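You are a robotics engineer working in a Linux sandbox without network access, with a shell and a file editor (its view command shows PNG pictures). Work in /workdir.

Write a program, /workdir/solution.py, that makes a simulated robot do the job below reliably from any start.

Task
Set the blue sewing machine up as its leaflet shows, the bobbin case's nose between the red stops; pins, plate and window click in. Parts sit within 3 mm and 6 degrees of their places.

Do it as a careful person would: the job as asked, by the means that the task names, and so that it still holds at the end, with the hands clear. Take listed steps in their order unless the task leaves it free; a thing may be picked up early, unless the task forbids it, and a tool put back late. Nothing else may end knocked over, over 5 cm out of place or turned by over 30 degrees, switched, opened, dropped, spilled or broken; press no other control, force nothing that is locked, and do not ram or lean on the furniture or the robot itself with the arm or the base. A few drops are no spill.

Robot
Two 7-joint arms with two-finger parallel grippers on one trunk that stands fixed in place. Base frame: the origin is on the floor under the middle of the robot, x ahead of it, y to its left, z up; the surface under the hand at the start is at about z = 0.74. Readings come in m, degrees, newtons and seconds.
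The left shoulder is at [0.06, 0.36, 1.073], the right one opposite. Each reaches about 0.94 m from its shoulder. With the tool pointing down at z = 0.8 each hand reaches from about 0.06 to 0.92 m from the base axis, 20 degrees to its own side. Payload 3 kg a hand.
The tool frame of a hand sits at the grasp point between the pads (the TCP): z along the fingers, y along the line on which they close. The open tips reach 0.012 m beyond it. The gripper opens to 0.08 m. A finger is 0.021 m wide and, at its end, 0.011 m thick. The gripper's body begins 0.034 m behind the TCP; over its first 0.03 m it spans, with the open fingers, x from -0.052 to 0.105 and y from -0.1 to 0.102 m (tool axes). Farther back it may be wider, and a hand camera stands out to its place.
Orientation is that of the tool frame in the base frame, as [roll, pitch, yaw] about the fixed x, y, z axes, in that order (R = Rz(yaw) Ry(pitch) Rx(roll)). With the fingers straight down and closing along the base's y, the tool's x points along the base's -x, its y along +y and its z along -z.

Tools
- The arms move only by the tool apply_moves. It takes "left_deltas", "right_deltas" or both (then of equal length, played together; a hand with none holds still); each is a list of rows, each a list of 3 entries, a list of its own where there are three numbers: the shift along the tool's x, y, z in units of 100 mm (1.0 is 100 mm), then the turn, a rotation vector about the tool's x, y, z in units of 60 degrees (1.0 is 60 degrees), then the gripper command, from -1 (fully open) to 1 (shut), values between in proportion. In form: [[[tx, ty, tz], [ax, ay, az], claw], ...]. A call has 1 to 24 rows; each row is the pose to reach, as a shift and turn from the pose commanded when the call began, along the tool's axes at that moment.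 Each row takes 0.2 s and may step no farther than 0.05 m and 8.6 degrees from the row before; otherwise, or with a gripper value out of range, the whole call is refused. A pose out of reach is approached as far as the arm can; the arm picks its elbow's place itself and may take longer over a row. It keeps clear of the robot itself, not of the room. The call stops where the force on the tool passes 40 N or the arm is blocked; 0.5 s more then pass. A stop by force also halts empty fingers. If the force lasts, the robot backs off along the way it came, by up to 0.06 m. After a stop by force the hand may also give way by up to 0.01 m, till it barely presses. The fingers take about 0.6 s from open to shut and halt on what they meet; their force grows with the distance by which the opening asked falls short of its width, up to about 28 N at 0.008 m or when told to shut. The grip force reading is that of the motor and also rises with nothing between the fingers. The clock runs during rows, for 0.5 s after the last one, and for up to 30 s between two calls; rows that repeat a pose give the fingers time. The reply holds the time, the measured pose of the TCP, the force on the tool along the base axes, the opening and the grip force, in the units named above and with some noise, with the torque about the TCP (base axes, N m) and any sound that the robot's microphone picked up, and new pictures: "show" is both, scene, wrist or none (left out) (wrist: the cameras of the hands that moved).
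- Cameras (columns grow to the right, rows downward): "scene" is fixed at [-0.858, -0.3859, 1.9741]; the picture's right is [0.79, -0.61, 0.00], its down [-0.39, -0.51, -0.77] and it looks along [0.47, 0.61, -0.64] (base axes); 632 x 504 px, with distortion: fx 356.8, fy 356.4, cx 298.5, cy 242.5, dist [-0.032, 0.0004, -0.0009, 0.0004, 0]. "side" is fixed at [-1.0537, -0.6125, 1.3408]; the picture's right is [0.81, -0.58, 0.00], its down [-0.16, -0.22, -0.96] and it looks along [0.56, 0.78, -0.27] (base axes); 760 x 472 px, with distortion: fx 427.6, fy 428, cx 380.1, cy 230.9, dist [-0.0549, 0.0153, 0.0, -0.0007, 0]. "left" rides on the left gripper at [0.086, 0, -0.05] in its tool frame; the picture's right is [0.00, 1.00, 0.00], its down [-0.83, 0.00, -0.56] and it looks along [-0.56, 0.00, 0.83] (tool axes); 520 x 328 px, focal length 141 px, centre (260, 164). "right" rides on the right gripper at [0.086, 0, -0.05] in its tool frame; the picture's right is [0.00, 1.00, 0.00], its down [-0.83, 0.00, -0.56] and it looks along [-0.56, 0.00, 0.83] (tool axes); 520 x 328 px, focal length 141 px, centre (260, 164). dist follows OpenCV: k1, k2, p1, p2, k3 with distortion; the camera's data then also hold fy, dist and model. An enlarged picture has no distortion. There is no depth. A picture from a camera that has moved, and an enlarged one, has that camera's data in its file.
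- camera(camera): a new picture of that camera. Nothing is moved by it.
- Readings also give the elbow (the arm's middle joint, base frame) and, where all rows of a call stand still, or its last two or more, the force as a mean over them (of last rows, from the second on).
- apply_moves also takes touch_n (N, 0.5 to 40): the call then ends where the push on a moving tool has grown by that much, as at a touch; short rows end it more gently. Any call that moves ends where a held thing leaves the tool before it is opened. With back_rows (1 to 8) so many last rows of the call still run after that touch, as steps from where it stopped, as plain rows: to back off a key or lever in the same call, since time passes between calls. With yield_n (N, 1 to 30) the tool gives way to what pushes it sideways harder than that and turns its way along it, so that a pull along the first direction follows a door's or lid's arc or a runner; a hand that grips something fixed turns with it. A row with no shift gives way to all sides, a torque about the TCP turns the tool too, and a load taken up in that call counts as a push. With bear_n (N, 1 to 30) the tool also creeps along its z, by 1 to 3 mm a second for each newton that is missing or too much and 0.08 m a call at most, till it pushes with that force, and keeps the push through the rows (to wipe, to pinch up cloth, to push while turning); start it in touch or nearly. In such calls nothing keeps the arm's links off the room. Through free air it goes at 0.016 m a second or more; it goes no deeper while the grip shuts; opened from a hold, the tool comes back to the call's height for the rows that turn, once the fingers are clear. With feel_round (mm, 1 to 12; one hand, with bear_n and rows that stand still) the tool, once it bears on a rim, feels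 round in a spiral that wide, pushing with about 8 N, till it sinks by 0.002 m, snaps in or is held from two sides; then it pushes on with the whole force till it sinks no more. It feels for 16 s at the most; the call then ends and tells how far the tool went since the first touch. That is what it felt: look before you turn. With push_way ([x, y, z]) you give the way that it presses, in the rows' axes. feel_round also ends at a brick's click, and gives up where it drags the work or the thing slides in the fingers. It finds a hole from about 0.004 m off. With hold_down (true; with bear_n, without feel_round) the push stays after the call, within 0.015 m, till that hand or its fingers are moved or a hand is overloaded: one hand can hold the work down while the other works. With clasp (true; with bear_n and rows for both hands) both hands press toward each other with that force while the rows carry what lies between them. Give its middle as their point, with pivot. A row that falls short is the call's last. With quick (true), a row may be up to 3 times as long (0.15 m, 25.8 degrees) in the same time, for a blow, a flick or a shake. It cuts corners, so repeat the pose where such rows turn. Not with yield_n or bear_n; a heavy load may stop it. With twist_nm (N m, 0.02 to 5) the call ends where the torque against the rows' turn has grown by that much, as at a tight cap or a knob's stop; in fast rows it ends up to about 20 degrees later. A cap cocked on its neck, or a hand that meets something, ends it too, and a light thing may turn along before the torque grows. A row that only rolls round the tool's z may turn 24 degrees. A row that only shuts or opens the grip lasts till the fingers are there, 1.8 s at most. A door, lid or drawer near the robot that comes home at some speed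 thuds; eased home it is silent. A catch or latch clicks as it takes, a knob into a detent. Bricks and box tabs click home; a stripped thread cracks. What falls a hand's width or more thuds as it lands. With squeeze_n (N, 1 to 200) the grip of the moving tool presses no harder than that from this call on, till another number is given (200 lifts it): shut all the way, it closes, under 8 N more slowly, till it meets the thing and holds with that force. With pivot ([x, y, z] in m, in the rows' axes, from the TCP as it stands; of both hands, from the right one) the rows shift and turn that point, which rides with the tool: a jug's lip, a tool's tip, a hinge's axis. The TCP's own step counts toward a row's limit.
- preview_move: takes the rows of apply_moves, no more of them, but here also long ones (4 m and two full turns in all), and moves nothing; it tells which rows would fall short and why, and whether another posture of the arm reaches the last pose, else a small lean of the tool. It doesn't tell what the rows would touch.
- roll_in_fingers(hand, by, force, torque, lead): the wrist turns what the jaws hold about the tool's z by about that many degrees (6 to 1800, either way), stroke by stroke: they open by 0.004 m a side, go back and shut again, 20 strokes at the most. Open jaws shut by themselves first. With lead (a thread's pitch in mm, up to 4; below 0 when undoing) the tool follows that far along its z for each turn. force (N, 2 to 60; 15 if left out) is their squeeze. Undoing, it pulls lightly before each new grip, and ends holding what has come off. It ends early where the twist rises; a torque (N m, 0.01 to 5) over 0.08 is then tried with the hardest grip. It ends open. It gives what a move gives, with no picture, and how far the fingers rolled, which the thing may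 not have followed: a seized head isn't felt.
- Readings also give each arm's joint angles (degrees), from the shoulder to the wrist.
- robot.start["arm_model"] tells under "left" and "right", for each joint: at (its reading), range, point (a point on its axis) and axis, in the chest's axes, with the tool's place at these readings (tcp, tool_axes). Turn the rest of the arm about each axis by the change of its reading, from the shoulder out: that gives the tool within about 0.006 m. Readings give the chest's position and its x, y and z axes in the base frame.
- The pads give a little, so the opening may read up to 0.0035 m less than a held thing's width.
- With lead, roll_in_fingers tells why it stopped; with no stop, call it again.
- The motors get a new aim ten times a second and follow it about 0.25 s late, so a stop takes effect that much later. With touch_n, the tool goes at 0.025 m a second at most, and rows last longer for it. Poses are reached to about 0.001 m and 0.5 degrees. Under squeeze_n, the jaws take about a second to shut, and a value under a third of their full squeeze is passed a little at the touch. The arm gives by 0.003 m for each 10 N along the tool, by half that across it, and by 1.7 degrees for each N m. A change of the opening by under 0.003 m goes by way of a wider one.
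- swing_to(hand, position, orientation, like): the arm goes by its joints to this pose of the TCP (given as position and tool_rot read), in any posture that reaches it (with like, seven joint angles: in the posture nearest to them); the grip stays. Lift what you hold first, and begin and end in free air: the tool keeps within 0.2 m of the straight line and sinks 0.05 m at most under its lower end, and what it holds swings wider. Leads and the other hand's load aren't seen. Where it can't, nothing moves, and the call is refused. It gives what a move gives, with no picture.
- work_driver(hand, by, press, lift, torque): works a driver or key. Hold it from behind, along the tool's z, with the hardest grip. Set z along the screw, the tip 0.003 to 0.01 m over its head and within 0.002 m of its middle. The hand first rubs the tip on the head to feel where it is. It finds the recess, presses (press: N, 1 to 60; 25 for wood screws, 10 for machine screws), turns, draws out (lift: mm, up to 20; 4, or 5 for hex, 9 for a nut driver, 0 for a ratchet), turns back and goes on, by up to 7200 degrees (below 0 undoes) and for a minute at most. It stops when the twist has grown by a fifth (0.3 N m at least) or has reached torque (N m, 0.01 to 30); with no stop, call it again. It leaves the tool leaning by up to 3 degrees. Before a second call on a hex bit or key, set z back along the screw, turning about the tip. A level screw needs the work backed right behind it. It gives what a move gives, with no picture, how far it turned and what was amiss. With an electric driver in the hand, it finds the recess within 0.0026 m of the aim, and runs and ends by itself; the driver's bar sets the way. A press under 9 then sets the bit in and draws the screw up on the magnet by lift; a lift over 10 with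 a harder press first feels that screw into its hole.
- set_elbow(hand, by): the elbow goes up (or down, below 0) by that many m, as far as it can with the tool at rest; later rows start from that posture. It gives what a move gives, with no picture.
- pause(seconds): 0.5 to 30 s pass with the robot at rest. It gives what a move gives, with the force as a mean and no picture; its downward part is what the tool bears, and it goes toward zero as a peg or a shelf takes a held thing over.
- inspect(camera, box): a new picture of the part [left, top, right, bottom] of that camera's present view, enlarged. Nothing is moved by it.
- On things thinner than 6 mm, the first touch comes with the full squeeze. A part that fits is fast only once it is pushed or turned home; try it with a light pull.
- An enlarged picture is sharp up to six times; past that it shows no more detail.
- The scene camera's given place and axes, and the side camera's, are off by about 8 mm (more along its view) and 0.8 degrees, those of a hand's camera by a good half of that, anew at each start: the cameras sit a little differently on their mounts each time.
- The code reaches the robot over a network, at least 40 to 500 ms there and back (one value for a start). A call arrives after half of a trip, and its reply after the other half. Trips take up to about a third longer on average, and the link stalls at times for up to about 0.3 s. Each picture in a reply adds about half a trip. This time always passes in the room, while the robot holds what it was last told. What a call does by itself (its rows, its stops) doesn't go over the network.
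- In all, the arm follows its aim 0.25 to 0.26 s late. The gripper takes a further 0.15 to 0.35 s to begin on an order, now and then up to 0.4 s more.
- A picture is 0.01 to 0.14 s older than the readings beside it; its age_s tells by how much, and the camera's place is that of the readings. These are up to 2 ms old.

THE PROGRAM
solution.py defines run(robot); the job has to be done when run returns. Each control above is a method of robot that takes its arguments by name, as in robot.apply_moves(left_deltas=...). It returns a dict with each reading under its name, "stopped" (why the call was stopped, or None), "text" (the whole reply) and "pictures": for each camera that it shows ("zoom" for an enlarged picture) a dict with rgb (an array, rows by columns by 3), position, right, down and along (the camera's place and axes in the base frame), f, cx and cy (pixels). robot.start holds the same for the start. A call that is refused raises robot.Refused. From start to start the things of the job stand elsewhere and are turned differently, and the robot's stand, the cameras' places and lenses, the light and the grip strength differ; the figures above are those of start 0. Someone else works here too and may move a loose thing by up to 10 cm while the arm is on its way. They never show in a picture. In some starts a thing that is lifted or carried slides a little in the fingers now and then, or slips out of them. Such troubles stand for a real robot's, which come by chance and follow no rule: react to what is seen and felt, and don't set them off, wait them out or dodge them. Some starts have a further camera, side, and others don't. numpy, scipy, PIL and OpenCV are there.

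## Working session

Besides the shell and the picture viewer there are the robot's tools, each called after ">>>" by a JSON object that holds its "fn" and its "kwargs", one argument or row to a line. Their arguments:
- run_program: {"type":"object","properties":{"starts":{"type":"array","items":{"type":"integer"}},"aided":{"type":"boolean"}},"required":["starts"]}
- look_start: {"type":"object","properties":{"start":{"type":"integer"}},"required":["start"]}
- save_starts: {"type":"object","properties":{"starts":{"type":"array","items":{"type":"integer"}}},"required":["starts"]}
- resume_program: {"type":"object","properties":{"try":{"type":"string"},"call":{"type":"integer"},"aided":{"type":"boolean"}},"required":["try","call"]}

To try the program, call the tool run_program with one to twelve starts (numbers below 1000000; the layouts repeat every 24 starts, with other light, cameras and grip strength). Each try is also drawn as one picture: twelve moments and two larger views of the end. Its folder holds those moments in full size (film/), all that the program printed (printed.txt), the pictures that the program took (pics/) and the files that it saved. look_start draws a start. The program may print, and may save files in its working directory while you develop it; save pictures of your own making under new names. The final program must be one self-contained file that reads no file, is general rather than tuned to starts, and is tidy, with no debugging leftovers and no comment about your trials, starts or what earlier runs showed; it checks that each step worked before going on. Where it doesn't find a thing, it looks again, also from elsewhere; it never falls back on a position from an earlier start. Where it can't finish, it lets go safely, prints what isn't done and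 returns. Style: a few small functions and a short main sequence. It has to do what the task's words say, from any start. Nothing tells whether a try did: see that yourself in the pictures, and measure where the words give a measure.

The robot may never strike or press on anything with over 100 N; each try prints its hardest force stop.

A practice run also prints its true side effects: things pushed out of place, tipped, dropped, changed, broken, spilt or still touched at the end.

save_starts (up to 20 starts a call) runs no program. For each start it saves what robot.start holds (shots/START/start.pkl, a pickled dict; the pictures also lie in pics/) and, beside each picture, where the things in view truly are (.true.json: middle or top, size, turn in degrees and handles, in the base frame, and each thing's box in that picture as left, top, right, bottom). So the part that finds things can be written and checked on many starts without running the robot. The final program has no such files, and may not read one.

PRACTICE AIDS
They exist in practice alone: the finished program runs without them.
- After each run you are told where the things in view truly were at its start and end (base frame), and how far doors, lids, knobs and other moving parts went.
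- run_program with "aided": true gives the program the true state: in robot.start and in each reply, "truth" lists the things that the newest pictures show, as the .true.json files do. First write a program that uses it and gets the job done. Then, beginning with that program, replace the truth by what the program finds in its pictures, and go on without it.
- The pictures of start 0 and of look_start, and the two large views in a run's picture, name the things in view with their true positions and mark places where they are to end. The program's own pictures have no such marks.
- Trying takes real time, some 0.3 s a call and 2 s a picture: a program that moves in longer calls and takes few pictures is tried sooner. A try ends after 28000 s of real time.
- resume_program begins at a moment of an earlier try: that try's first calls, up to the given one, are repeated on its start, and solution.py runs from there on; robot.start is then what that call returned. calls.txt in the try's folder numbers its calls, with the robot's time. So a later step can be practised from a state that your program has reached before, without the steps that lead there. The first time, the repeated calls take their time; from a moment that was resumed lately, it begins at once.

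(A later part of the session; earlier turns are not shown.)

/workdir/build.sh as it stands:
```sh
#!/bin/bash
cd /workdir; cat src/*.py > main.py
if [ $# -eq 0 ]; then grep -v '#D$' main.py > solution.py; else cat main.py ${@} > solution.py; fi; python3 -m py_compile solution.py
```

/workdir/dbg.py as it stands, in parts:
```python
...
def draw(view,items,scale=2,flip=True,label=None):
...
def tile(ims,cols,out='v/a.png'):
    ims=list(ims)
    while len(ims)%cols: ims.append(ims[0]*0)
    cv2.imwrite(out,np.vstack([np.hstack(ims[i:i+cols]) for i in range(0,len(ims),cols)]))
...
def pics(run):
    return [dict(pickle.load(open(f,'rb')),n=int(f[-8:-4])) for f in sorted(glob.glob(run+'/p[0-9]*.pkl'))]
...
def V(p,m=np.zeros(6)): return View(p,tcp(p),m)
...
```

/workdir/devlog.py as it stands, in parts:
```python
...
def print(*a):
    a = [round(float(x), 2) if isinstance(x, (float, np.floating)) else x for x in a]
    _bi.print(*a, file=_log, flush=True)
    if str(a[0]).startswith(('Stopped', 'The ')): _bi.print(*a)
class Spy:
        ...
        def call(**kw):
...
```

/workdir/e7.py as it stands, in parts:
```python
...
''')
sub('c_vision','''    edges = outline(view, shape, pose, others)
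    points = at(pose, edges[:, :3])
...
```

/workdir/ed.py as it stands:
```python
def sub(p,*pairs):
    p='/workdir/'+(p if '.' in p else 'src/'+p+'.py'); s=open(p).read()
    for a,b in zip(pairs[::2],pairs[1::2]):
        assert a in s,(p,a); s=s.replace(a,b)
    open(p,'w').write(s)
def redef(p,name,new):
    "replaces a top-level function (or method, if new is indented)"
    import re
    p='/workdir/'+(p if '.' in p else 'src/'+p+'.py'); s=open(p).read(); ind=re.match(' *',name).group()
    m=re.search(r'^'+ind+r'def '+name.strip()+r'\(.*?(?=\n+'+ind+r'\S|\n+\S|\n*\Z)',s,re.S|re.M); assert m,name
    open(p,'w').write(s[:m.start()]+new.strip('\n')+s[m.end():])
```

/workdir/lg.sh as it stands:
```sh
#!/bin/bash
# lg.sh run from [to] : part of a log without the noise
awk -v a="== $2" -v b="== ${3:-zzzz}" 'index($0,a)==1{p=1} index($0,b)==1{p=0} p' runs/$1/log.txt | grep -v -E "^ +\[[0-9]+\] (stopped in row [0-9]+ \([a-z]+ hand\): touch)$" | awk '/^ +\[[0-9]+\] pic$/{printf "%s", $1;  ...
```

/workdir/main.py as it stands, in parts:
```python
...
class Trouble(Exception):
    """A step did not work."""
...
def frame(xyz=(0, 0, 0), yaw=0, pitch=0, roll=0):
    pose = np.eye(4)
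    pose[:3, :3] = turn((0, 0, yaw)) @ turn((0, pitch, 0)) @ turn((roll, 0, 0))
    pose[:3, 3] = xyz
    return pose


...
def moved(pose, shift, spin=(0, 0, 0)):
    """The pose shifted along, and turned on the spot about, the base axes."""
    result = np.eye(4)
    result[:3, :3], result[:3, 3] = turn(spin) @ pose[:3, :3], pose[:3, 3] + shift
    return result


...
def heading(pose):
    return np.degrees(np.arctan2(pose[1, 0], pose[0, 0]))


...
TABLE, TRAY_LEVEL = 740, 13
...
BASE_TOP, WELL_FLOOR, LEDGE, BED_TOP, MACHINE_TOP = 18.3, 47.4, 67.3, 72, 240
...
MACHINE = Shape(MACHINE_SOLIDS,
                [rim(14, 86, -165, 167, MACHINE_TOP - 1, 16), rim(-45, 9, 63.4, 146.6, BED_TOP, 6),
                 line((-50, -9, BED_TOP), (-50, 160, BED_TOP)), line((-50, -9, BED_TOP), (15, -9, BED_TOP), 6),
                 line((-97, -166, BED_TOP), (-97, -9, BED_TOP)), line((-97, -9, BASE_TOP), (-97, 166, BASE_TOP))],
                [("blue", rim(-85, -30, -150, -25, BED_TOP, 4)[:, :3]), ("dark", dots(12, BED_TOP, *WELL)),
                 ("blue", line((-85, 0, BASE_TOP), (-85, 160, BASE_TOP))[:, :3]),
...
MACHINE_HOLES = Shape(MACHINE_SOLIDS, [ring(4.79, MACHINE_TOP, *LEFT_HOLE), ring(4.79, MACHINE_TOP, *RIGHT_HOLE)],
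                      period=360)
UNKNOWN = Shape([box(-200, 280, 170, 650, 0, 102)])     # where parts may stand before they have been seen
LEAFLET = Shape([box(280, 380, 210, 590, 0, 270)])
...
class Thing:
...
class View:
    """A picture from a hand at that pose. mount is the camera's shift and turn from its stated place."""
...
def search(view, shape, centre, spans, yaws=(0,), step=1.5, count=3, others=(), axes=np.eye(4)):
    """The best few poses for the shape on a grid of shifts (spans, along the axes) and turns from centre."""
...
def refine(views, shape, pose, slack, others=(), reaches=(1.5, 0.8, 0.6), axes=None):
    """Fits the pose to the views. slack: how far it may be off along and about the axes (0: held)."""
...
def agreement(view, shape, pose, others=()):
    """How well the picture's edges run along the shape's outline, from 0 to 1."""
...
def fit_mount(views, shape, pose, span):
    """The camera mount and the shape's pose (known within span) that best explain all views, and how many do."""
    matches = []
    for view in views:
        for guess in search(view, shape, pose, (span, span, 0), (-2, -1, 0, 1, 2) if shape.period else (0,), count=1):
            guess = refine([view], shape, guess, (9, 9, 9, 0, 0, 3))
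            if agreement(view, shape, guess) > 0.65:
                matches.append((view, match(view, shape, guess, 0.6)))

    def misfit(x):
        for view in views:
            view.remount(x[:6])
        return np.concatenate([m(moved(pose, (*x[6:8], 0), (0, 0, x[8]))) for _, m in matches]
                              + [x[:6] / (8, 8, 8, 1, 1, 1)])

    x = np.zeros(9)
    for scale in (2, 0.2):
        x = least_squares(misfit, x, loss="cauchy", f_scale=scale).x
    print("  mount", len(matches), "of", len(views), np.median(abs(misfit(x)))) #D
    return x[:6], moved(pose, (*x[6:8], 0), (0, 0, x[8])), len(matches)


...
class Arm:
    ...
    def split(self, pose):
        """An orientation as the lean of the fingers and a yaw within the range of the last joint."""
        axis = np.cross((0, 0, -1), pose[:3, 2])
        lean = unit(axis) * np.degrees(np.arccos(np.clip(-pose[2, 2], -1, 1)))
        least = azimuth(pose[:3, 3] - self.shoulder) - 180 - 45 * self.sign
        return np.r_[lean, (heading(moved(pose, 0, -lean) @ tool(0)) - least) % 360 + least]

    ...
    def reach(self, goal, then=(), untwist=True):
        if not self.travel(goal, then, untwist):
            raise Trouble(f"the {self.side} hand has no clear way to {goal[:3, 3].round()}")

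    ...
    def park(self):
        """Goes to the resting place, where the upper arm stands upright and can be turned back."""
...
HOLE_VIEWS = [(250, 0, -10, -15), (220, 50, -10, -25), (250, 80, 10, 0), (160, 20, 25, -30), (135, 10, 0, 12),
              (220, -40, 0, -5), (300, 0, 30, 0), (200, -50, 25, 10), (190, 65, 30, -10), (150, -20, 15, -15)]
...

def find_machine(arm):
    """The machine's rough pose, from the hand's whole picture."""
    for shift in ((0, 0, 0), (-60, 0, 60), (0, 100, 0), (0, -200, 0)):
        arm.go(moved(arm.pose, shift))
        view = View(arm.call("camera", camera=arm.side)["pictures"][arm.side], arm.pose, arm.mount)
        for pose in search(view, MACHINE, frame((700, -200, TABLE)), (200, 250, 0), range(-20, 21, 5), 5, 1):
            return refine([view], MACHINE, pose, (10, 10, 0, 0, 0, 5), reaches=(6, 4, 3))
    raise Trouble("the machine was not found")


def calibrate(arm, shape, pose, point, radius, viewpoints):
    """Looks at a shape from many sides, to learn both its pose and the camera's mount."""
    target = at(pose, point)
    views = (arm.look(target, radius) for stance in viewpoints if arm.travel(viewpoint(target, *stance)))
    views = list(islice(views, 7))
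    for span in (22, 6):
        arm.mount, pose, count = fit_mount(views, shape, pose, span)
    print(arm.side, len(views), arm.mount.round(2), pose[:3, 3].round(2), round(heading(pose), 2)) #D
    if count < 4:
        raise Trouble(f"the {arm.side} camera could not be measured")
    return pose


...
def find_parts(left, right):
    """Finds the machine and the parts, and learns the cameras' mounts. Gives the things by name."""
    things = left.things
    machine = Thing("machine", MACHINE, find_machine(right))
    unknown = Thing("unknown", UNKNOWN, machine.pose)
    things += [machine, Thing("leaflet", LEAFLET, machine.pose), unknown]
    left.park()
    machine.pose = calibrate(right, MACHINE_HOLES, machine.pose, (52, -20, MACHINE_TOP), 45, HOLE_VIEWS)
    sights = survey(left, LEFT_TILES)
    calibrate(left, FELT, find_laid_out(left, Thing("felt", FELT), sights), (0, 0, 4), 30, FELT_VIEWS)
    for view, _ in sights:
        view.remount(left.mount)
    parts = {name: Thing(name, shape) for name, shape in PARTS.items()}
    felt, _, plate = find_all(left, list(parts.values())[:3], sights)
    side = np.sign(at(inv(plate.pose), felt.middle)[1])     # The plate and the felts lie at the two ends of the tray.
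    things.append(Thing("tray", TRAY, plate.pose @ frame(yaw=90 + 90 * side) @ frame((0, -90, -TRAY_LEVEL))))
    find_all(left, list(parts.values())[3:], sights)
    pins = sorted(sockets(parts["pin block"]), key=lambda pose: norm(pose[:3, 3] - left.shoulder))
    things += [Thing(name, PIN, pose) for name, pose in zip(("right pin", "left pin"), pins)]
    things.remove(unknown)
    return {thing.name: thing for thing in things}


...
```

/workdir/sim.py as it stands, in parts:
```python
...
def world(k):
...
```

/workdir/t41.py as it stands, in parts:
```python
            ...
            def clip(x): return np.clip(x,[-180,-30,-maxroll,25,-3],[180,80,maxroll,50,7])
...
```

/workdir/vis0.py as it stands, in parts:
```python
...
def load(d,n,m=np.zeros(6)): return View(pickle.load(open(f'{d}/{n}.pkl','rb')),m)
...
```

>>> {"fn": "run_program", "kwargs": {
  "starts": [148,156,162,155,157]
}}

```text
start 148: the program ran to its end; ended at 1239 s after 574 calls; force stops 0; side effects: none; picture: runs/063_start148/film.png
truly, at the start (base frame, m): rotary hook middle [0.606, 0.027, 0.746], turned 94.0 degrees; bobbin case middle [0.566, 0.124, 0.746], turned 124.0 degrees; wound bobbin middle [0.595, 0.206, 0.746], turned -72.0 degrees; bare bobbin middle [0.567, 0.278, 0.746], turned -80.0 degrees; flat-bed attachment middle [0.783, 0.31, 0.766], turned -94.0 degrees; spool felt middle [0.687, 0.179, 0.755], turned -91.0 degrees; spool felt middle [0.685, 0.109, 0.755], turned -91.0 degrees; sewing cone middle [0.562, 0.399, 0.788], turned 119.0 degrees; thread spool middle [0.79, -0.059, 0.768], turned -96.0 degrees; spool holder middle [0.536, 0.191, 0.746], turned -104.0 degrees; hook plate middle [0.689, 0.314, 0.755], turned -91.0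 degrees; bobbin window middle [0.688, 0.234, 0.758], turned -91.0 degrees; spool pin middle [0.791, 0.132, 0.793], turned -90.0 degrees; spool pin middle [0.791, 0.077, 0.793], turned -90.0 degrees; blue sewing machine stitch dial middle [0.665, -0.312, 0.875], turned to 0.0 degrees (shut 0.0, open 240.0); blue sewing machine handwheel middle [0.708, -0.374, 0.925], turned to 0.0 degrees (shut 0.0, open 360.0)
truly, at the end (base frame, m): rotary hook middle [0.64, -0.095, 0.793], turned 141.0 degrees; bobbin case middle [0.645, -0.095, 0.797], turned -91.0 degrees; wound bobbin middle [0.64, -0.095, 0.8], turned -86.0 degrees; bare bobbin middle [0.697, -0.328, 0.989], turned -6.0 degrees; flat-bed attachment middle [0.585, -0.125, 0.786], turned -90.0 degrees; spool felt middle [0.71, -0.18, 0.982], turned 14.0 degrees; spool felt middle [0.71, -0.26, 0.982], turned -61.0 degrees; sewing cone middle [0.711, -0.179, 1.032], turned 136.0 degrees; thread spool middle [0.71, -0.26, 1.012], turned 23.0 degrees; spool holder middle [0.71, -0.261, 1.046], turned 17.0 degrees; hook plate middle [0.64, -0.095, 0.81], turned -90.0 degrees; bobbin window middle [0.64, -0.095, 0.815], turned -90.0 degrees; spool pin middle [0.71, -0.26, 1.01], turned 66.0 degrees; blue sewing machine handwheel middle [0.708, -0.374, 0.925], turned to -0.0 degrees (shut 0.0, open 360.0); blue sewing machine stitch dial middle [0.665, -0.312, 0.875], turned to 0.0 degrees (shut 0.0, open 240.0); blue sewing machine middle [0.658, -0.2, 0.869], turned -90.0 degrees
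truly, parts that move: blue sewing machine stitch dial turns from 0 (shut) to 240 (open) degrees: 0 at the start, 0 to 0 on the way, 0 at the end; blue sewing machine handwheel turns from 0 (shut) to 360 (open) degrees: 0 at the start, 0 to 0 on the way, -0 at the end

start 156: the program ran to its end; ended at 31 s after 27 calls; force stops 0; side effects: none; picture: runs/063_start156/film.png
truly, at the start (base frame, m): rotary hook middle [0.615, 0.059, 0.746], turned 81.0 degrees; bobbin case middle [0.76, 0.032, 0.746], turned -90.0 degrees; wound bobbin middle [0.645, 0.207, 0.746], turned -124.0 degrees; bare bobbin middle [0.622, 0.288, 0.746], turned -91.0 degrees; flat-bed attachment middle [0.854, 0.296, 0.766], turned 108.0 degrees; spool felt middle [0.745, 0.184, 0.755], turned -91.0 degrees; spool felt middle [0.744, 0.114, 0.755], turned -91.0 degrees; sewing cone middle [0.637, 0.406, 0.788], turned 50.0 degrees; thread spool middle [0.857, -0.095, 0.768], turned 92.0 degrees; spool holder middle [0.58, 0.147, 0.746], turned 147.0 degrees; hook plate middle [0.746, 0.319, 0.755], turned -91.0 degrees; bobbin window middle [0.745, 0.239, 0.758], turned -91.0 degrees; spool pin middle [0.862, 0.144, 0.793], turned -101.0 degrees; spool pin middle [0.852, 0.09, 0.793], turned -101.0 degrees; blue sewing machine stitch dial middle [0.715, -0.312, 0.875], turned to 0.0 degrees (shut 0.0, open 240.0); blue sewing machine middle [0.708, -0.2, 0.869], turned -90.0 degrees
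truly, at the end (base frame, m): rotary hook middle [0.615, 0.059, 0.746], turned 81.0 degrees; bobbin case middle [0.76, 0.032, 0.746], turned -90.0 degrees; wound bobbin middle [0.645, 0.207, 0.746], turned -124.0 degrees; bare bobbin middle [0.622, 0.288, 0.746], turned -91.0 degrees; flat-bed attachment middle [0.854, 0.296, 0.766], turned 108.0 degrees; spool felt middle [0.745, 0.184, 0.755], turned -91.0 degrees; spool felt middle [0.744, 0.114, 0.755], turned -91.0 degrees; sewing cone middle [0.637, 0.406, 0.788], turned 50.0 degrees; thread spool middle [0.857, -0.095, 0.768], turned 92.0 degrees; spool holder middle [0.58, 0.147, 0.746], turned 147.0 degrees; hook plate middle [0.746, 0.319, 0.755], turned -91.0 degrees; bobbin window middle [0.745, 0.239, 0.758], turned -91.0 degrees; spool pin middle [0.862, 0.144, 0.793], turned -101.0 degrees; spool pin middle [0.852, 0.09, 0.793], turned -101.0 degrees; blue sewing machine handwheel middle [0.758, -0.374, 0.925], turned to 0.0 degrees (shut 0.0, open 360.0); blue sewing machine stitch dial middle [0.715, -0.312, 0.875], turned to 0.0 degrees (shut 0.0, open 240.0)
truly, parts that move: blue sewing machine stitch dial turns from 0 (shut) to 240 (open) degrees: 0 at the start, 0 to 0 on the way, 0 at the end; blue sewing machine handwheel turns from 0 (shut) to 360 (open) degrees: 0 at the start, 0 to 0 on the way, 0 at the end
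Stopped: the right camera could not be measured. Not fitted: hook, bobbin case, wound bobbin, plate, window, attachment, right pin, left pin, left felt, right felt, spool, cone, bare bobbin, spool holder.

start 162: the program ran to its end; ended at 1083 s after 533 calls; force stops 0; side effects: none; picture: runs/063_start162/film.png
truly, at the start (base frame, m): rotary hook middle [0.562, -0.002, 0.746], turned -48.0 degrees; bobbin case middle [0.565, 0.091, 0.746], turned 111.0 degrees; wound bobbin middle [0.596, 0.178, 0.746], turned 0.0 degrees; bare bobbin middle [0.604, 0.324, 0.746], turned 42.0 degrees; flat-bed attachment middle [0.784, 0.282, 0.766], turned -96.0 degrees; spool felt middle [0.683, 0.097, 0.755], turned -94.0 degrees; spool felt middle [0.679, 0.027, 0.755], turned -94.0 degrees; sewing cone middle [0.536, 0.266, 0.788], turned -58.0 degrees; thread spool middle [0.809, -0.136, 0.768], turned 70.0 degrees; spool holder middle [0.546, 0.176, 0.746], turned 124.0 degrees; hook plate middle [0.692, 0.231, 0.755], turned -94.0 degrees; bobbin window middle [0.687, 0.151, 0.758], turned -94.0 degrees; spool pin middle [0.775, 0.068, 0.793], turned -87.0 degrees; spool pin middle [0.778, 0.013, 0.793], turned -87.0 degrees; blue sewing machine stitch dial middle [0.665, -0.362, 0.875], turned to 0.0 degrees (shut 0.0, open 240.0); blue sewing machine middle [0.658, -0.25, 0.869], turned -90.0 degrees
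truly, at the end (base frame, m): rotary hook middle [0.64, -0.145, 0.793], turned -44.0 degrees; bobbin case middle [0.646, -0.145, 0.797], turned -88.0 degrees; wound bobbin middle [0.641, -0.146, 0.8], turned -68.0 degrees; bare bobbin middle [0.697, -0.378, 0.989], turned 86.0 degrees; flat-bed attachment middle [0.585, -0.175, 0.786], turned -90.0 degrees; spool felt middle [0.71, -0.23, 0.982], turned -138.0 degrees; spool felt middle [0.71, -0.31, 0.982], turned -64.0 degrees; sewing cone middle [0.71, -0.23, 1.032], turned -149.0 degrees; thread spool middle [0.71, -0.31, 1.012], turned 169.0 degrees; spool holder middle [0.71, -0.31, 1.046], turned 168.0 degrees; hook plate middle [0.64, -0.145, 0.81], turned -90.0 degrees; bobbin window middle [0.64, -0.145, 0.815], turned 90.0 degrees; spool pin middle [0.71, -0.31, 1.009], turned 61.0 degrees; spool pin middle [0.71, -0.23, 1.009], turned 150.0 degrees; blue sewing machine handwheel middle [0.708, -0.424, 0.925], turned to 0.0 degrees (shut 0.0, open 360.0); blue sewing machine stitch dial middle [0.665, -0.362, 0.875], turned to 0.0 degrees (shut 0.0, open 240.0)
truly, parts that move: blue sewing machine stitch dial turns from 0 (shut) to 240 (open) degrees: 0 at the start, 0 to 0 on the way, 0 at the end; blue sewing machine handwheel turns from 0 (shut) to 360 (open) degrees: 0 at the start, 0 to 0 on the way, 0 at the end

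start 155: the program ran to its end; ended at 30 s after 27 calls; force stops 0; side effects: none; picture: runs/063_start155/film.png
truly, at the start (base frame, m): rotary hook middle [0.552, 0.338, 0.746], turned -15.0 degrees; bobbin case middle [0.621, 0.063, 0.746], turned 38.0 degrees; wound bobbin middle [0.591, 0.164, 0.746], turned 86.0 degrees; bare bobbin middle [0.525, 0.199, 0.746], turned -99.0 degrees; flat-bed attachment middle [0.799, 0.358, 0.766], turned -96.0 degrees; spool felt middle [0.697, 0.224, 0.755], turned -81.0 degrees; spool felt middle [0.708, 0.155, 0.755], turned -81.0 degrees; sewing cone middle [0.82, 0.222, 0.788], turned -109.0 degrees; thread spool middle [0.733, 0.069, 0.768], turned 2.0 degrees; spool holder middle [0.545, 0.112, 0.746], turned 17.0 degrees; hook plate middle [0.676, 0.358, 0.755], turned -81.0 degrees; bobbin window middle [0.689, 0.279, 0.758], turned -81.0 degrees; spool pin middle [0.818, 0.144, 0.793], turned -99.0 degrees; spool pin middle [0.809, 0.09, 0.793], turned -99.0 degrees; blue sewing machine stitch dial middle [0.665, -0.312, 0.875], turned to 0.0 degrees (shut 0.0, open 240.0); blue sewing machine middle [0.658, -0.2, 0.869], turned -90.0 degrees
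truly, at the end (base frame, m): rotary hook middle [0.552, 0.338, 0.746], turned -15.0 degrees; bobbin case middle [0.621, 0.063, 0.746], turned 38.0 degrees; wound bobbin middle [0.591, 0.164, 0.746], turned 86.0 degrees; bare bobbin middle [0.525, 0.199, 0.746], turned -99.0 degrees; flat-bed attachment middle [0.799, 0.358, 0.766], turned -96.0 degrees; spool felt middle [0.697, 0.224, 0.755], turned -81.0 degrees; spool felt middle [0.708, 0.155, 0.755], turned -81.0 degrees; sewing cone middle [0.82, 0.222, 0.788], turned -109.0 degrees; thread spool middle [0.733, 0.069, 0.768], turned 2.0 degrees; spool holder middle [0.545, 0.112, 0.746], turned 17.0 degrees; hook plate middle [0.676, 0.358, 0.755], turned -81.0 degrees; bobbin window middle [0.689, 0.279, 0.758], turned -81.0 degrees; spool pin middle [0.818, 0.144, 0.793], turned -99.0 degrees; spool pin middle [0.809, 0.09, 0.793], turned -99.0 degrees; blue sewing machine handwheel middle [0.708, -0.374, 0.925], turned to 0.0 degrees (shut 0.0, open 360.0); blue sewing machine stitch dial middle [0.665, -0.312, 0.875], turned to 0.0 degrees (shut 0.0, open 240.0)
truly, parts that move: blue sewing machine stitch dial turns from 0 (shut) to 240 (open) degrees: 0 at the start, 0 to 0 on the way, 0 at the end; blue sewing machine handwheel turns from 0 (shut) to 360 (open) degrees: 0 at the start, 0 to 0 on the way, 0 at the end
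Stopped: the right camera could not be measured. Not fitted: hook, bobbin case, wound bobbin, plate, window, attachment, right pin, left pin, left felt, right felt, spool, cone, bare bobbin, spool holder.

start 157: the program ran to its end; ended at 736 s after 359 calls; force stops 0; side effects: none; picture: runs/063_start157/film.png
truly, at the start (base frame, m): rotary hook middle [0.59, -0.017, 0.746], turned -153.0 degrees; bobbin case middle [0.557, 0.095, 0.746], turned 12.0 degrees; wound bobbin middle [0.614, 0.2, 0.746], turned -70.0 degrees; bare bobbin middle [0.582, 0.289, 0.746], turned -177.0 degrees; flat-bed attachment middle [0.803, 0.251, 0.766], turned -88.0 degrees; spool felt middle [0.691, 0.08, 0.755], turned -96.0 degrees; spool felt middle [0.684, 0.011, 0.755], turned -96.0 degrees; sewing cone middle [0.516, 0.221, 0.788], turned -39.0 degrees; thread spool middle [0.526, -0.025, 0.768], turned -88.0 degrees; spool holder middle [0.498, 0.132, 0.746], turned -63.0 degrees; hook plate middle [0.704, 0.215, 0.755], turned -96.0 degrees; bobbin window middle [0.696, 0.135, 0.758], turned -96.0 degrees; spool pin middle [0.8, 0.047, 0.793], turned -86.0 degrees; spool pin middle [0.804, -0.008, 0.793], turned -86.0 degrees; blue sewing machine stitch dial middle [0.665, -0.362, 0.875], turned to 0.0 degrees (shut 0.0, open 240.0); blue sewing machine handwheel middle [0.708, -0.424, 0.925], turned to 0.0 degrees (shut 0.0, open 360.0)
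truly, at the end (base frame, m): rotary hook middle [0.64, -0.145, 0.793], turned -45.0 degrees; bobbin case middle [0.645, -0.145, 0.797], turned -90.0 degrees; wound bobbin middle [0.64, -0.145, 0.8], turned 66.0 degrees; bare bobbin middle [0.582, 0.289, 0.746], turned -177.0 degrees; flat-bed attachment middle [0.585, -0.175, 0.786], turned -90.0 degrees; spool felt middle [0.644, 0.084, 0.75], turned -94.0 degrees; spool felt middle [0.684, 0.011, 0.755], turned -96.0 degrees; sewing cone middle [0.516, 0.221, 0.788], turned -39.0 degrees; thread spool middle [0.526, -0.025, 0.768], turned -88.0 degrees; spool holder middle [0.498, 0.132, 0.746], turned -63.0 degrees; hook plate middle [0.64, -0.145, 0.81], turned -90.0 degrees; bobbin window middle [0.64, -0.145, 0.815], turned -91.0 degrees; spool pin middle [0.64, 0.116, 0.747], turned -157.0 degrees; spool pin middle [0.804, -0.008, 0.793], turned -86.0 degrees; blue sewing machine handwheel middle [0.708, -0.424, 0.925], turned to 0.0 degrees (shut 0.0, open 360.0); blue sewing machine stitch dial middle [0.665, -0.362, 0.875], turned to 0.0 degrees (shut 0.0, open 240.0)
truly, parts that move: blue sewing machine stitch dial turns from 0 (shut) to 240 (open) degrees: 0 at the start, 0 to 0 on the way, 0 at the end; blue sewing machine handwheel turns from 0 (shut) to 360 (open) degrees: 0 at the start, 0 to 0 on the way, 0 at the end
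Stopped: the right pin could not be fitted. Not fitted: right pin, left pin, left felt, right felt, spool, cone, bare bobbin, spool holder.
```

```bash
cd /workdir && for s in 155 156; do cat runs/063_start$s/log.txt | grep -v pic | cut -c1-200; done; grep -h -E "^  mount" runs/06[023]*/log.txt | awk '{printf "%s/%s(%s) ", $2,$4,$5} NR%4==0{print ""}'; W=200 ./lg.sh 063_start157 "right pin" end | head -90
```

```text
  mount 0 of 7 0.0
  mount 0 of 7 0.0
right 7 [0. 0. 0. 0. 0. 0.] [ 641.9  -199.17  740.  ] -4.86
Stopped: the right camera could not be measured. Not fitted: hook, bobbin case, wound bobbin, plate, window, attachment, right pin, left pin, left felt, right felt, spool, cone, bare bobbin, spool hol
== end: call 27, clock 30, cpu 2
  mount 1 of 7 0.02
  mount 3 of 7 0.06
right 7 [2.61 0.53 7.2  0.72 0.56 0.53] [ 708.29 -199.15  740.  ] -0.2
Stopped: the right camera could not be measured. Not fitted: hook, bobbin case, wound bobbin, plate, window, attachment, right pin, left pin, left felt, right felt, spool, cone, bare bobbin, spool hol
== end: call 27, clock 31, cpu 2
7/7(0.07) 7/7(0.07) 7/7(0.14) 7/7(0.15) 
7/7(0.12) 7/7(0.12) 7/7(0.17) 7/7(0.18) 
6/7(0.14) 7/7(0.1) 7/7(0.14) 7/7(0.14) 
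7/7(0.13) 7/7(0.13) 7/7(0.15) 7/7(0.14) 
5/7(0.07) 7/7(0.06) 7/7(0.13) 7/7(0.13) 
7/7(0.08) 7/7(0.08) 7/7(0.14) 7/7(0.14) 
6/7(0.1) 7/7(0.1) 7/7(0.13) 7/7(0.13) 
0/7(0.0) 0/7(0.0) 1/7(0.02) 3/7(0.06) 
7/7(0.12) 7/7(0.12) 7/7(0.16) 7/7(0.16) 
7/7(0.14) 7/7(0.14) 7/7(0.12) 7/7(0.12) 
== right pin: call 262, clock 429, cpu 56
  left way (0, 40, (0, 0, 0)) 12.0 (0, 40, (0, 0, 0)) 12.0
[265]  measure right pin [-1.09  0.04  0.  ] 0.0 0.82
  width 4.6
   [273] stopped in row 15 (left hand): the held thing left the tool
Trying again: the right pin slipped out of the fingers.
  swing left 1 [-71.4, -15.9, 58.3, 117.0, 14.0, 71.8, -18.8]
[280]spot right pin 0.49[-17. 366.   4.]L 0.48[-26. 386.   4.]L 0.45[-21. 377.   4.]L
[283]spot right pin 0.48[200. 463.   4.]L
[286]spot right pin 0.53[-16. 366.   4.]L 0.49[-24. 383.   4.]L 0.47[-31. 398.   4.]L
[289]  measure right pin [-40.71  86.28   0.  ] -0.0 0.55
[292]spot right pin 0.53[-17. 367.   4.]L 0.47[-22. 377.   4.]L 0.46[-26. 387.   4.]L
[295]spot right pin 0.56[-16. 365.   4.]L 0.47[-24. 383.   4.]L 0.43[-22. 374.   4.]L
[300]spot right pin 0.77[-49. 119.  76.]L 0.51[-27. 164.  22.]L 0.46[ 23. 171.  47.]
[303]  measure right pin [  5.43  -2.78 -19.06] 0.0 0.7
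Trying again: neither hand can get at the right pin.
[308]spot right pin 0.75[-48.  74.  76.]L 0.70[-48.  58.  76.]L 0.63[-48.  92.  76.]L
[311]  measure right pin [  2.1    8.98 -16.77] 0.0 0.67
Trying again: neither hand can get at the right pin.
[316]spot right pin 0.64[-48.  82.  76.]L 0.54[-48.  63.  76.]L 0.49[-48.  91.  76.]L
[319]  measure right pin [  1.45   9.98 -12.03] 0.0 0.75
Trying again: neither hand can get at the right pin.
  swing right 1 [30.1, -10.2, -35.6, 117.6, -6.0, 71.0, -2.8]
[325]spot right pin 0.47[97. 98. 22.]L
[330]spot right pin 0.66[-20.  89.  22.]L 0.64[-50.  91.  76.]L 0.61[-20. 128.  22.]L
[333]  measure right pin [7.32 5.12 0.  ] 0.0 0.99
Trying again: neither hand can get at the right pin.
[338]spot right pin 0.73[-38.  89.  22.]L 0.72[-38. 107.  22.]L 0.59[-49.  79.  76.]L
[341]  measure right pin [3.95 6.   0.  ] 0.0 0.76
Trying again: neither hand can get at the right pin.
[346]spot right pin 0.77[-38.  95.  22.]L 0.63[-38. 120.  22.]L 0.61[-49.  81.  76.]L
[349]  measure right pin [ 1.49 98.93  0.  ] 0.0 0.75
Trying again: neither hand can get at the right pin.
[354]spot right pin 0.79[-38.  95.  22.]L 0.74[-38. 112.  22.]L 0.63[-38.  83.  22.]L
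[357]  measure right pin [2.86 9.97 0.  ] 0.0 0.74
Stopped: the right pin could not be fitted. Not fitted: right pin, left pin, left felt, right felt, spool, cone, bare bobbin, spool holder.
```

```bash
cd /workdir && cat > t87.py <<'E'
from dbg import *
import main
class A: pass
ims=[]
for run,true in (('063_start155',(658,-200)),('063_start156',(708,-200))):
    P=pics('runs/'+run); p=P[0]; v=V(p)
    ps=search(v, MACHINE, frame((700, -200, TABLE)), (200, 250, 0), range(-20, 21, 5), 5, 3)
    q=refine([v], MACHINE, ps[0], (10, 10, 0, 0, 0, 5), reaches=(6, 4, 3))
    print(run,true,[(x[:2,3],round(heading(x))) for x in ps],q[:2,3],heading(q), p['rep']['right_position'])
    ims.append(draw(v,[(MACHINE,q)],1.5)); ims.append(draw(v,[(MACHINE,frame((*true,TABLE)))],1.5))
tile(ims,2)
E
python3 t87.py
```

```text
063_start155 (658, -200) [(array([ 640., -200.]), -5), (array([ 650., -230.]), 0), (array([ 650., -180.]), 0)] [ 641.9  -199.17] -4.857912091369218 [0.6015, -0.148, 1.0583]
063_start156 (708, -200) [(array([ 720., -205.]), 5), (array([ 695., -210.]), 0), (array([ 715., -185.]), 5)] [ 719.61 -205.62] 5.256088186904171 [0.6485, -0.1593, 1.0519]
```

View /workdir/v/a.png

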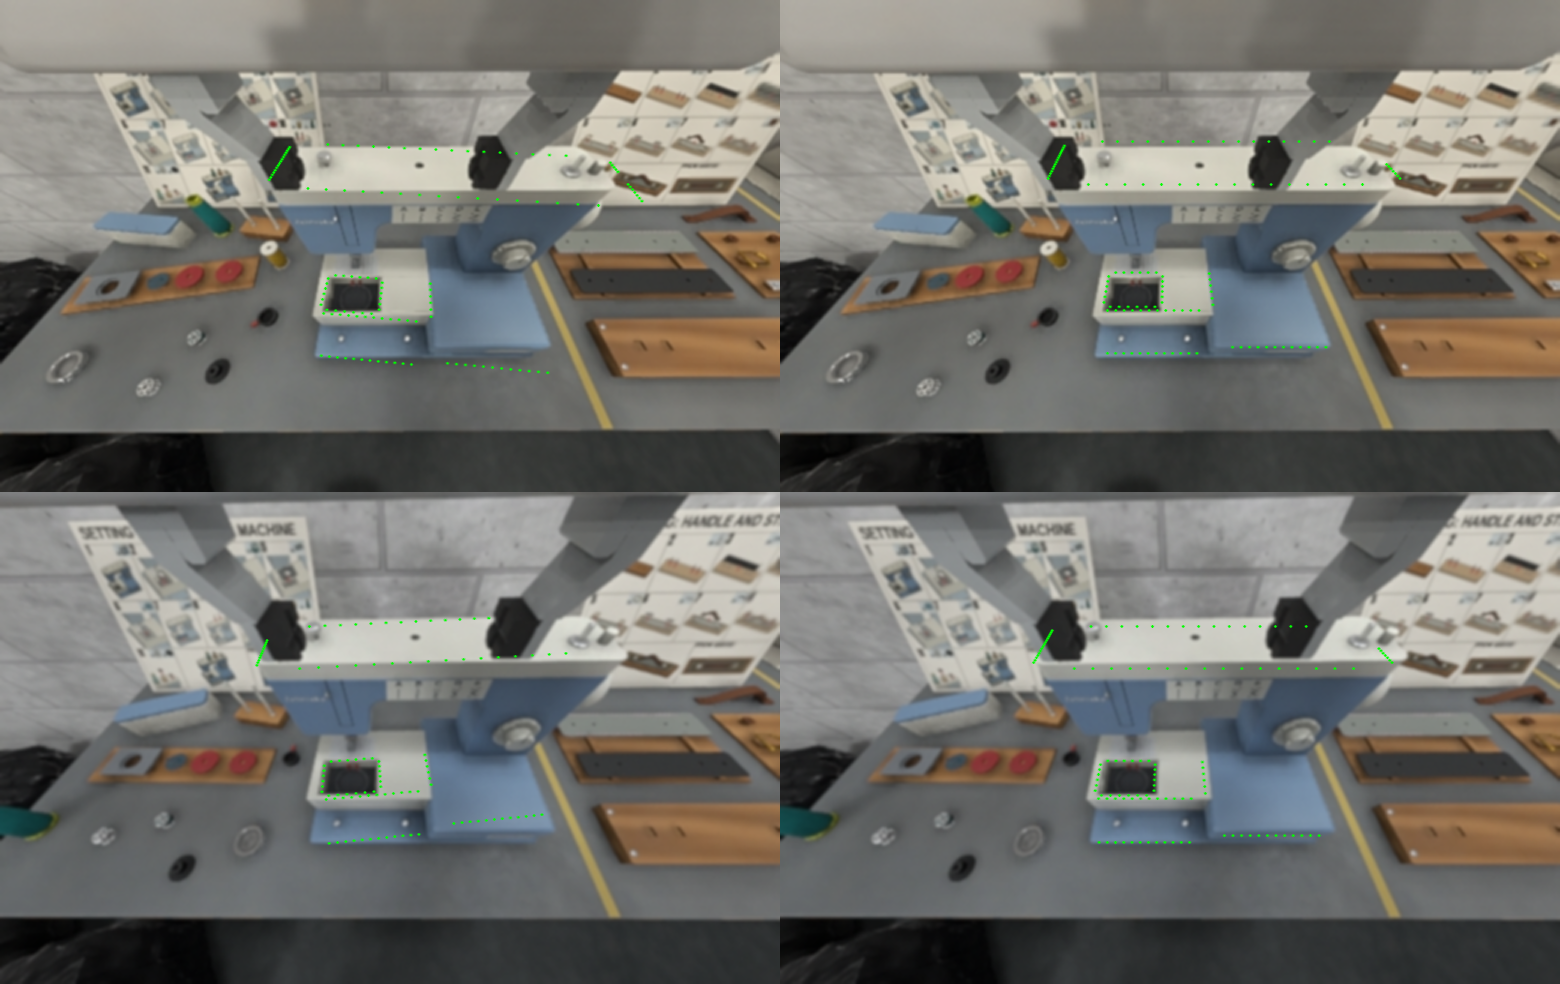

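```bash
cd /workdir && cat > t88.py <<'E'
from dbg import *
import main,os,sys
from multiprocessing import Pool
def firsts():
    out={}
    for d in sorted(glob.glob('runs/0[3-9]*_start*')):
        k=int(d.split('start')[1]); f=sorted(glob.glob(d+'/p000*.pkl'))
        if f and k not in out:
            p=pickle.load(open(f[0],'rb'))
            if p['cam']=='right' and p['rgb'].shape[1]==520 and p['f']<200: out[k]=V(p)
    for f in glob.glob('shots/*/start.pkl'):
        k=int(f.split('/')[1]); s=pickle.load(open(f,'rb'))
        if k not in out: out[k]=V(dict(s['pictures']['right'],cam='right',rep=s))
    return out
from sim import world
def truth(k): return world(k%24)[0].things[0].pose
def old(v):
    for pose in search(v, MACHINE, frame((700, -200, TABLE)), (200, 250, 0), range(-20, 21, 5), 5, 1):
        return refine([v], MACHINE, pose, (10, 10, 0, 0, 0, 5), reaches=(6, 4, 3))
def new(v):
    poses=search(v, MACHINE, frame((700, -200, TABLE)), (200, 250, 0), range(-20, 21, 4), 8, 6)
    fits=[refine([v], MACHINE, p, (15, 15, 8, 1, 1, 5), reaches=(14, 9, 5, 3)) for p in poses]
    if fits:
        b=max(fits,key=lambda p:agreement(v,MACHINE,p)); return frame((*b[:2,3],TABLE),heading(b))
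def one(kv):
    k,v=kv; t=truth(k); o=f'{k:3d}'
    for f in (old,new):
        q=f(v); o+='   none          ' if q is None else '  %4.0f %4.0f %5.1f'%(*(q-t)[:2,3],heading(q))
    return o
if __name__=='__main__':
    F=firsts()
    with Pool(2) as P: R=P.map(one,sorted(F.items(),key=lambda x:x[0]))
    for i in range(0,len(R),3): print('  |  '.join(R[i:i+3]))
E
time OMP_NUM_THREADS=1 python3 t88.py
```

```text
  0     2    1  -0.3     3    1   0.1  |    1    -3    4  -0.2    -1    7   1.4  |    2     3   -7   1.4    -0   -7   1.0
  3     5    1   1.2    -1   13   0.9  |    4     2   -3   1.3    -3    2   0.6  |    5     1    4   1.7    -3    2   0.1
  6    -5    2  -0.3    -3    6  -0.3  |    7     7   -3   1.3     7   -2   1.5  |    8    -1    4   1.0    -1    5   1.5
  9    -3   -0  -0.8     2    3   0.7  |   10    -9    4  -1.3    -6    4  -0.2  |   11    -8   -2  -4.7     2    6   0.7
 12     1   -9   0.4     2   -6   2.2  |   13     2    2   1.2    -4    0  -0.9  |   14    -3   -2   0.6   -12    6  -0.9
 15    -8  -10   0.3    -3  -20  -0.7  |   16    -4   -3  -0.3    -0    1   1.1  |   17     3   -2  -0.0     6    0   1.9
 18     0   -4   1.3    -0   -3   0.6  |   19     7   -1   0.3     3    0  -0.7  |   20     2   -0   0.2     2    3   1.2
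 21    -2   -1  -0.7     3   -3   1.5  |   22     3   -2   1.4    -3   -0   0.4  |   23     1    1   1.0    -1    4   0.3
 25    -6   12  -0.7    -6    2  -0.6  |   26     1   -5   0.9     2    0   1.4  |   28     7    4   1.8    10    5   2.3
 31    -2    2   1.1    -9    1   0.1  |   32     1   10  -0.7     3    6  -0.5  |   33     3   -1  -0.2     4    1   0.2
 35     8   -5   0.0     4    5   0.5  |   37     6   -1   0.0    -1    4  -0.2  |   38     0    1  -1.3     1    0  -0.2
 41    -2   -2   0.0     4   -4   0.0  |   45    -2   -5   0.7    -7   -3  -0.2  |   47     4   -1   0.3    -5   -1   0.3
 49     5    1   1.5     2    4   0.7  |   54    -1   -2   0.8    -3   -0   2.2  |   60    -2    0  -0.0    -2    2   0.6
 62    -1    2  -0.4     1    4   0.3  |   64     1   -4   0.3    -3   -6   0.1  |   66     5  -10   0.1    12   -6   0.9
 71     1    4   1.6    -2   11  -0.7  |   84     6    3   1.4     0    6   0.4  |   86    -4    1   0.6    -6    5   0.0
 88     1   -5   0.7     0   -3   1.3  |   93     8    1   0.6    10    1   1.2  |   95     2   -5   1.5     3   -0   1.3
100     3    2   1.0     2   -4   1.3  |  108    -1    1  -0.4     0    1  -0.2  |  112     2    4   0.1     3    7   0.8
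113    -3   -2   0.9    -5    6   1.5  |  114     1   -6  -1.2    -6    7   1.6  |  117     3   -6   0.0    10   -2   1.2
119     2    4   0.7     3    9   0.2  |  132     3   -3   1.6     1   -4  -0.2  |  145     8   -2  -1.2     3    2   1.1
146    -2   -1   0.9    -3   -3   0.2  |  148    -4   -0  -1.8    -1   -1  -1.6  |  150     2    3   1.1    -5   -3  -0.2
155   -16    1  -4.9    -6    5  -0.3  |  156    12   -6   5.3    -0   -6   1.3  |  157    -3   -2  -0.0     6   -2   0.7
158     0   -5   1.1    -1   -5   0.6  |  162    -5   -5   0.4    -2   -0   1.4
real	0m16.831s
user	0m29.499s
sys	0m0.425s
```

```bash
cd /workdir && cat > e1.py <<'E'
from ed import *
redef('e_find','find_machine','''def machine_in(view):
    """The machine's rough pose in a whole picture, or None. The fit allows for the camera's unknown mount."""
    guesses = search(view, MACHINE, frame((700, -200, TABLE)), (200, 250, 0), range(-20, 21, 4), 8, 6)
    fits = [refine([view], MACHINE, guess, (15, 15, 8, 1, 1, 5), reaches=(14, 9, 5, 3)) for guess in guesses]
    if fits:
        best = max(fits, key=lambda fit: agreement(view, MACHINE, fit))
        return refine([view], MACHINE, frame((*best[:2, 3], TABLE), heading(best)), (10, 10, 0, 0, 0, 1), reaches=(6, 4))


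def find_machine(arm):
    """Finds the machine, and learns from its holes both its exact pose and the camera's mount."""
    start = arm.pose
    for shift in ((0, 0, 0), (-60, 0, 100), (-60, 100, 100), (-60, -100, 100)):
        with suppress(Trouble):
            arm.reach(moved(start, shift))
            arm.mount = np.zeros(6)
            pose = machine_in(View(arm.call("camera", camera=arm.side)["pictures"][arm.side], arm.pose, arm.mount))
            if pose is not None:
                for thing in arm.things:
                    thing.pose = pose
                arm.other.park()
                return calibrate(arm, MACHINE_HOLES, pose, (52, -20, MACHINE_TOP), 45, HOLE_VIEWS)
    raise Trouble("the machine was not found")
''')
sub('e_find','''    machine = Thing("machine", MACHINE, find_machine(right))
    unknown = Thing("unknown", UNKNOWN, machine.pose)
    things += [machine, Thing("leaflet", LEAFLET, machine.pose), unknown]
    left.park()
    machine.pose = calibrate(right, MACHINE_HOLES, machine.pose, (52, -20, MACHINE_TOP), 45, HOLE_VIEWS)
''','''    machine, leaflet, unknown = Thing("machine", MACHINE), Thing("leaflet", LEAFLET), Thing("unknown", UNKNOWN)
    things += [machine, leaflet, unknown]
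    machine.pose = leaflet.pose = unknown.pose = find_machine(right)
''')
sub('c_vision','(-2, -1, 0, 1, 2) if shape.period else (0,), count=1)','range(-5, 6) if shape.period else (0,), count=1)')
sub('e_find','''    for span in (22, 6):''','''    for span in (26, 12, 6):''')
E
python3 e1.py; ./build.sh devlog.py d1.py; cat >> t88.py <<'E'
E
sed -i 's/for f in (old,new):/for f in (machine_in,):/; s/for i in range(0,len(R),3): print(.  |  ..join(R\[i:i+3\]))/for i in range(0,len(R),6): print(" | ".join(R[i:i+6]))/' t88.py; OMP_NUM_THREADS=1 python3 t88.py; cat > t89.py <<'E'
from dbg import *
for run,true in (('063_start155',(658,-200)),('063_start156',(708,-200))):
    P=pics('runs/'+run); vs=[V(p) for p in P[1:8]]; pose=P[1]['things']['machine']
    for span in (26,12,6):
        m,pose,c=fit_mount(vs,MACHINE_HOLES,pose,span); print(m,pose[:2,3],heading(pose),c)
E
time python3 t89.py
```

```text
  0     2    1  -0.3 |   1    -1    6   0.8 |   2     3   -7   1.4 |   3     5   12   1.1 |   4    -1    0   0.1 |   5     1    3   0.3
  6    -6    8  -1.1 |   7     7   -3   1.3 |   8    -1    4   1.5 |   9     1    2   0.9 |  10    -9    4  -1.4 |  11     2    5   1.0
 12     1   -9   0.5 |  13    -3    1  -0.9 |  14    -5    7  -0.4 |  15    -5  -20  -1.0 |  16    -0    1   1.4 |  17     5   -1   1.4
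 18     0   -4   1.3 |  19     3   -1  -0.6 |  20     4    5   1.0 |  21     1   -1   0.9 |  22     3   -2   1.4 |  23    -0    4   0.2
 25    -6    5  -0.7 |  26     1   -2   0.9 |  28     6    4   1.7 |  31    -4    1   0.1 |  32     1    5  -1.3 |  33     3   -1  -0.2
 35     6    4   1.0 |  37     0   -1  -0.2 |  38     0    1  -1.4 |  41     3   -2  -0.0 |  45    -2   -4   0.7 |  47    -1   -1   0.3
 49     6    1   0.8 |  54    -3   -2   1.6 |  60    -2    1  -0.0 |  62    -1    2  -0.5 |  64    -0   -7   0.8 |  66    10   -7   0.7
 71    -1    9  -1.4 |  84     4    3   0.5 |  86    -4    6   0.6 |  88     1   -5   0.7 |  93     9    1   0.9 |  95     2   -1   1.4
100     3   -4   1.2 | 108    -0    1  -0.5 | 112     3    4   0.7 | 113    -4    6   1.6 | 114    -4    5   1.2 | 117     8   -2   1.6
119     2   10   0.7 | 132     0   -2  -0.4 | 145     5   -1   0.5 | 146    -3   -1   0.4 | 148    -2   -1  -1.4 | 150     2   -3   1.0
155    -7    6  -0.7 | 156     2   -8   1.6 | 157     2   -2   0.9 | 158     0   -5   1.1 | 162    -4   -3   1.1
  mount 5 of 7 0.08554525656674407
[-0.54  5.32 -1.49 -0.08 -0.28  0.41] [ 657.64 -199.97] -0.26188793517874503 5
  mount 7 of 7 0.09435971693888803
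[-1.23  5.19 -1.88 -0.11 -0.1   0.25] [ 657.56 -200.08] -0.07550756413589442 7
  mount 7 of 7 0.0946423314674197
[-1.23  5.19 -1.89 -0.11 -0.1   0.25] [ 657.56 -200.08] -0.07524872052687913 7
  mount 5 of 7 0.1355377981177144
[1.32 0.33 7.48 0.64 0.71 0.22] [ 708.  -200.5] 0.21059723317318269 5
  mount 7 of 7 0.09926238308600702
[ 1.43 -0.02  7.45  0.53  0.72  0.25] [ 707.99 -200.3 ] 0.1659127743419952 7
  mount 7 of 7 0.0991787514075029
[ 1.44 -0.03  7.44  0.52  0.72  0.25] [ 707.99 -200.29] 0.1620806785224505 7
real	0m3.436s
user	0m6.517s
sys	0m0.144s
```

```bash
cd /workdir && sed -i 's/            arm.reach(moved(start, shift))/            arm.go(moved(start, shift))/' src/e_find.py && ./build.sh devlog.py d1.py && python3 - <<'E'
from dbg import *
from ov import load
ims=[]
for n in (280,289,303,333,341,300):
    p=load('063_start157',n); im=np.clip(p['rgb']*1.3,0,255).astype(np.uint8)[::-1,::-1,::-1].copy(); cv2.putText(im,str(n),(3,14),0,.5,(0,255,255),1); ims.append(im)
tile(ims,3)
E
```

```text
(no output)
```

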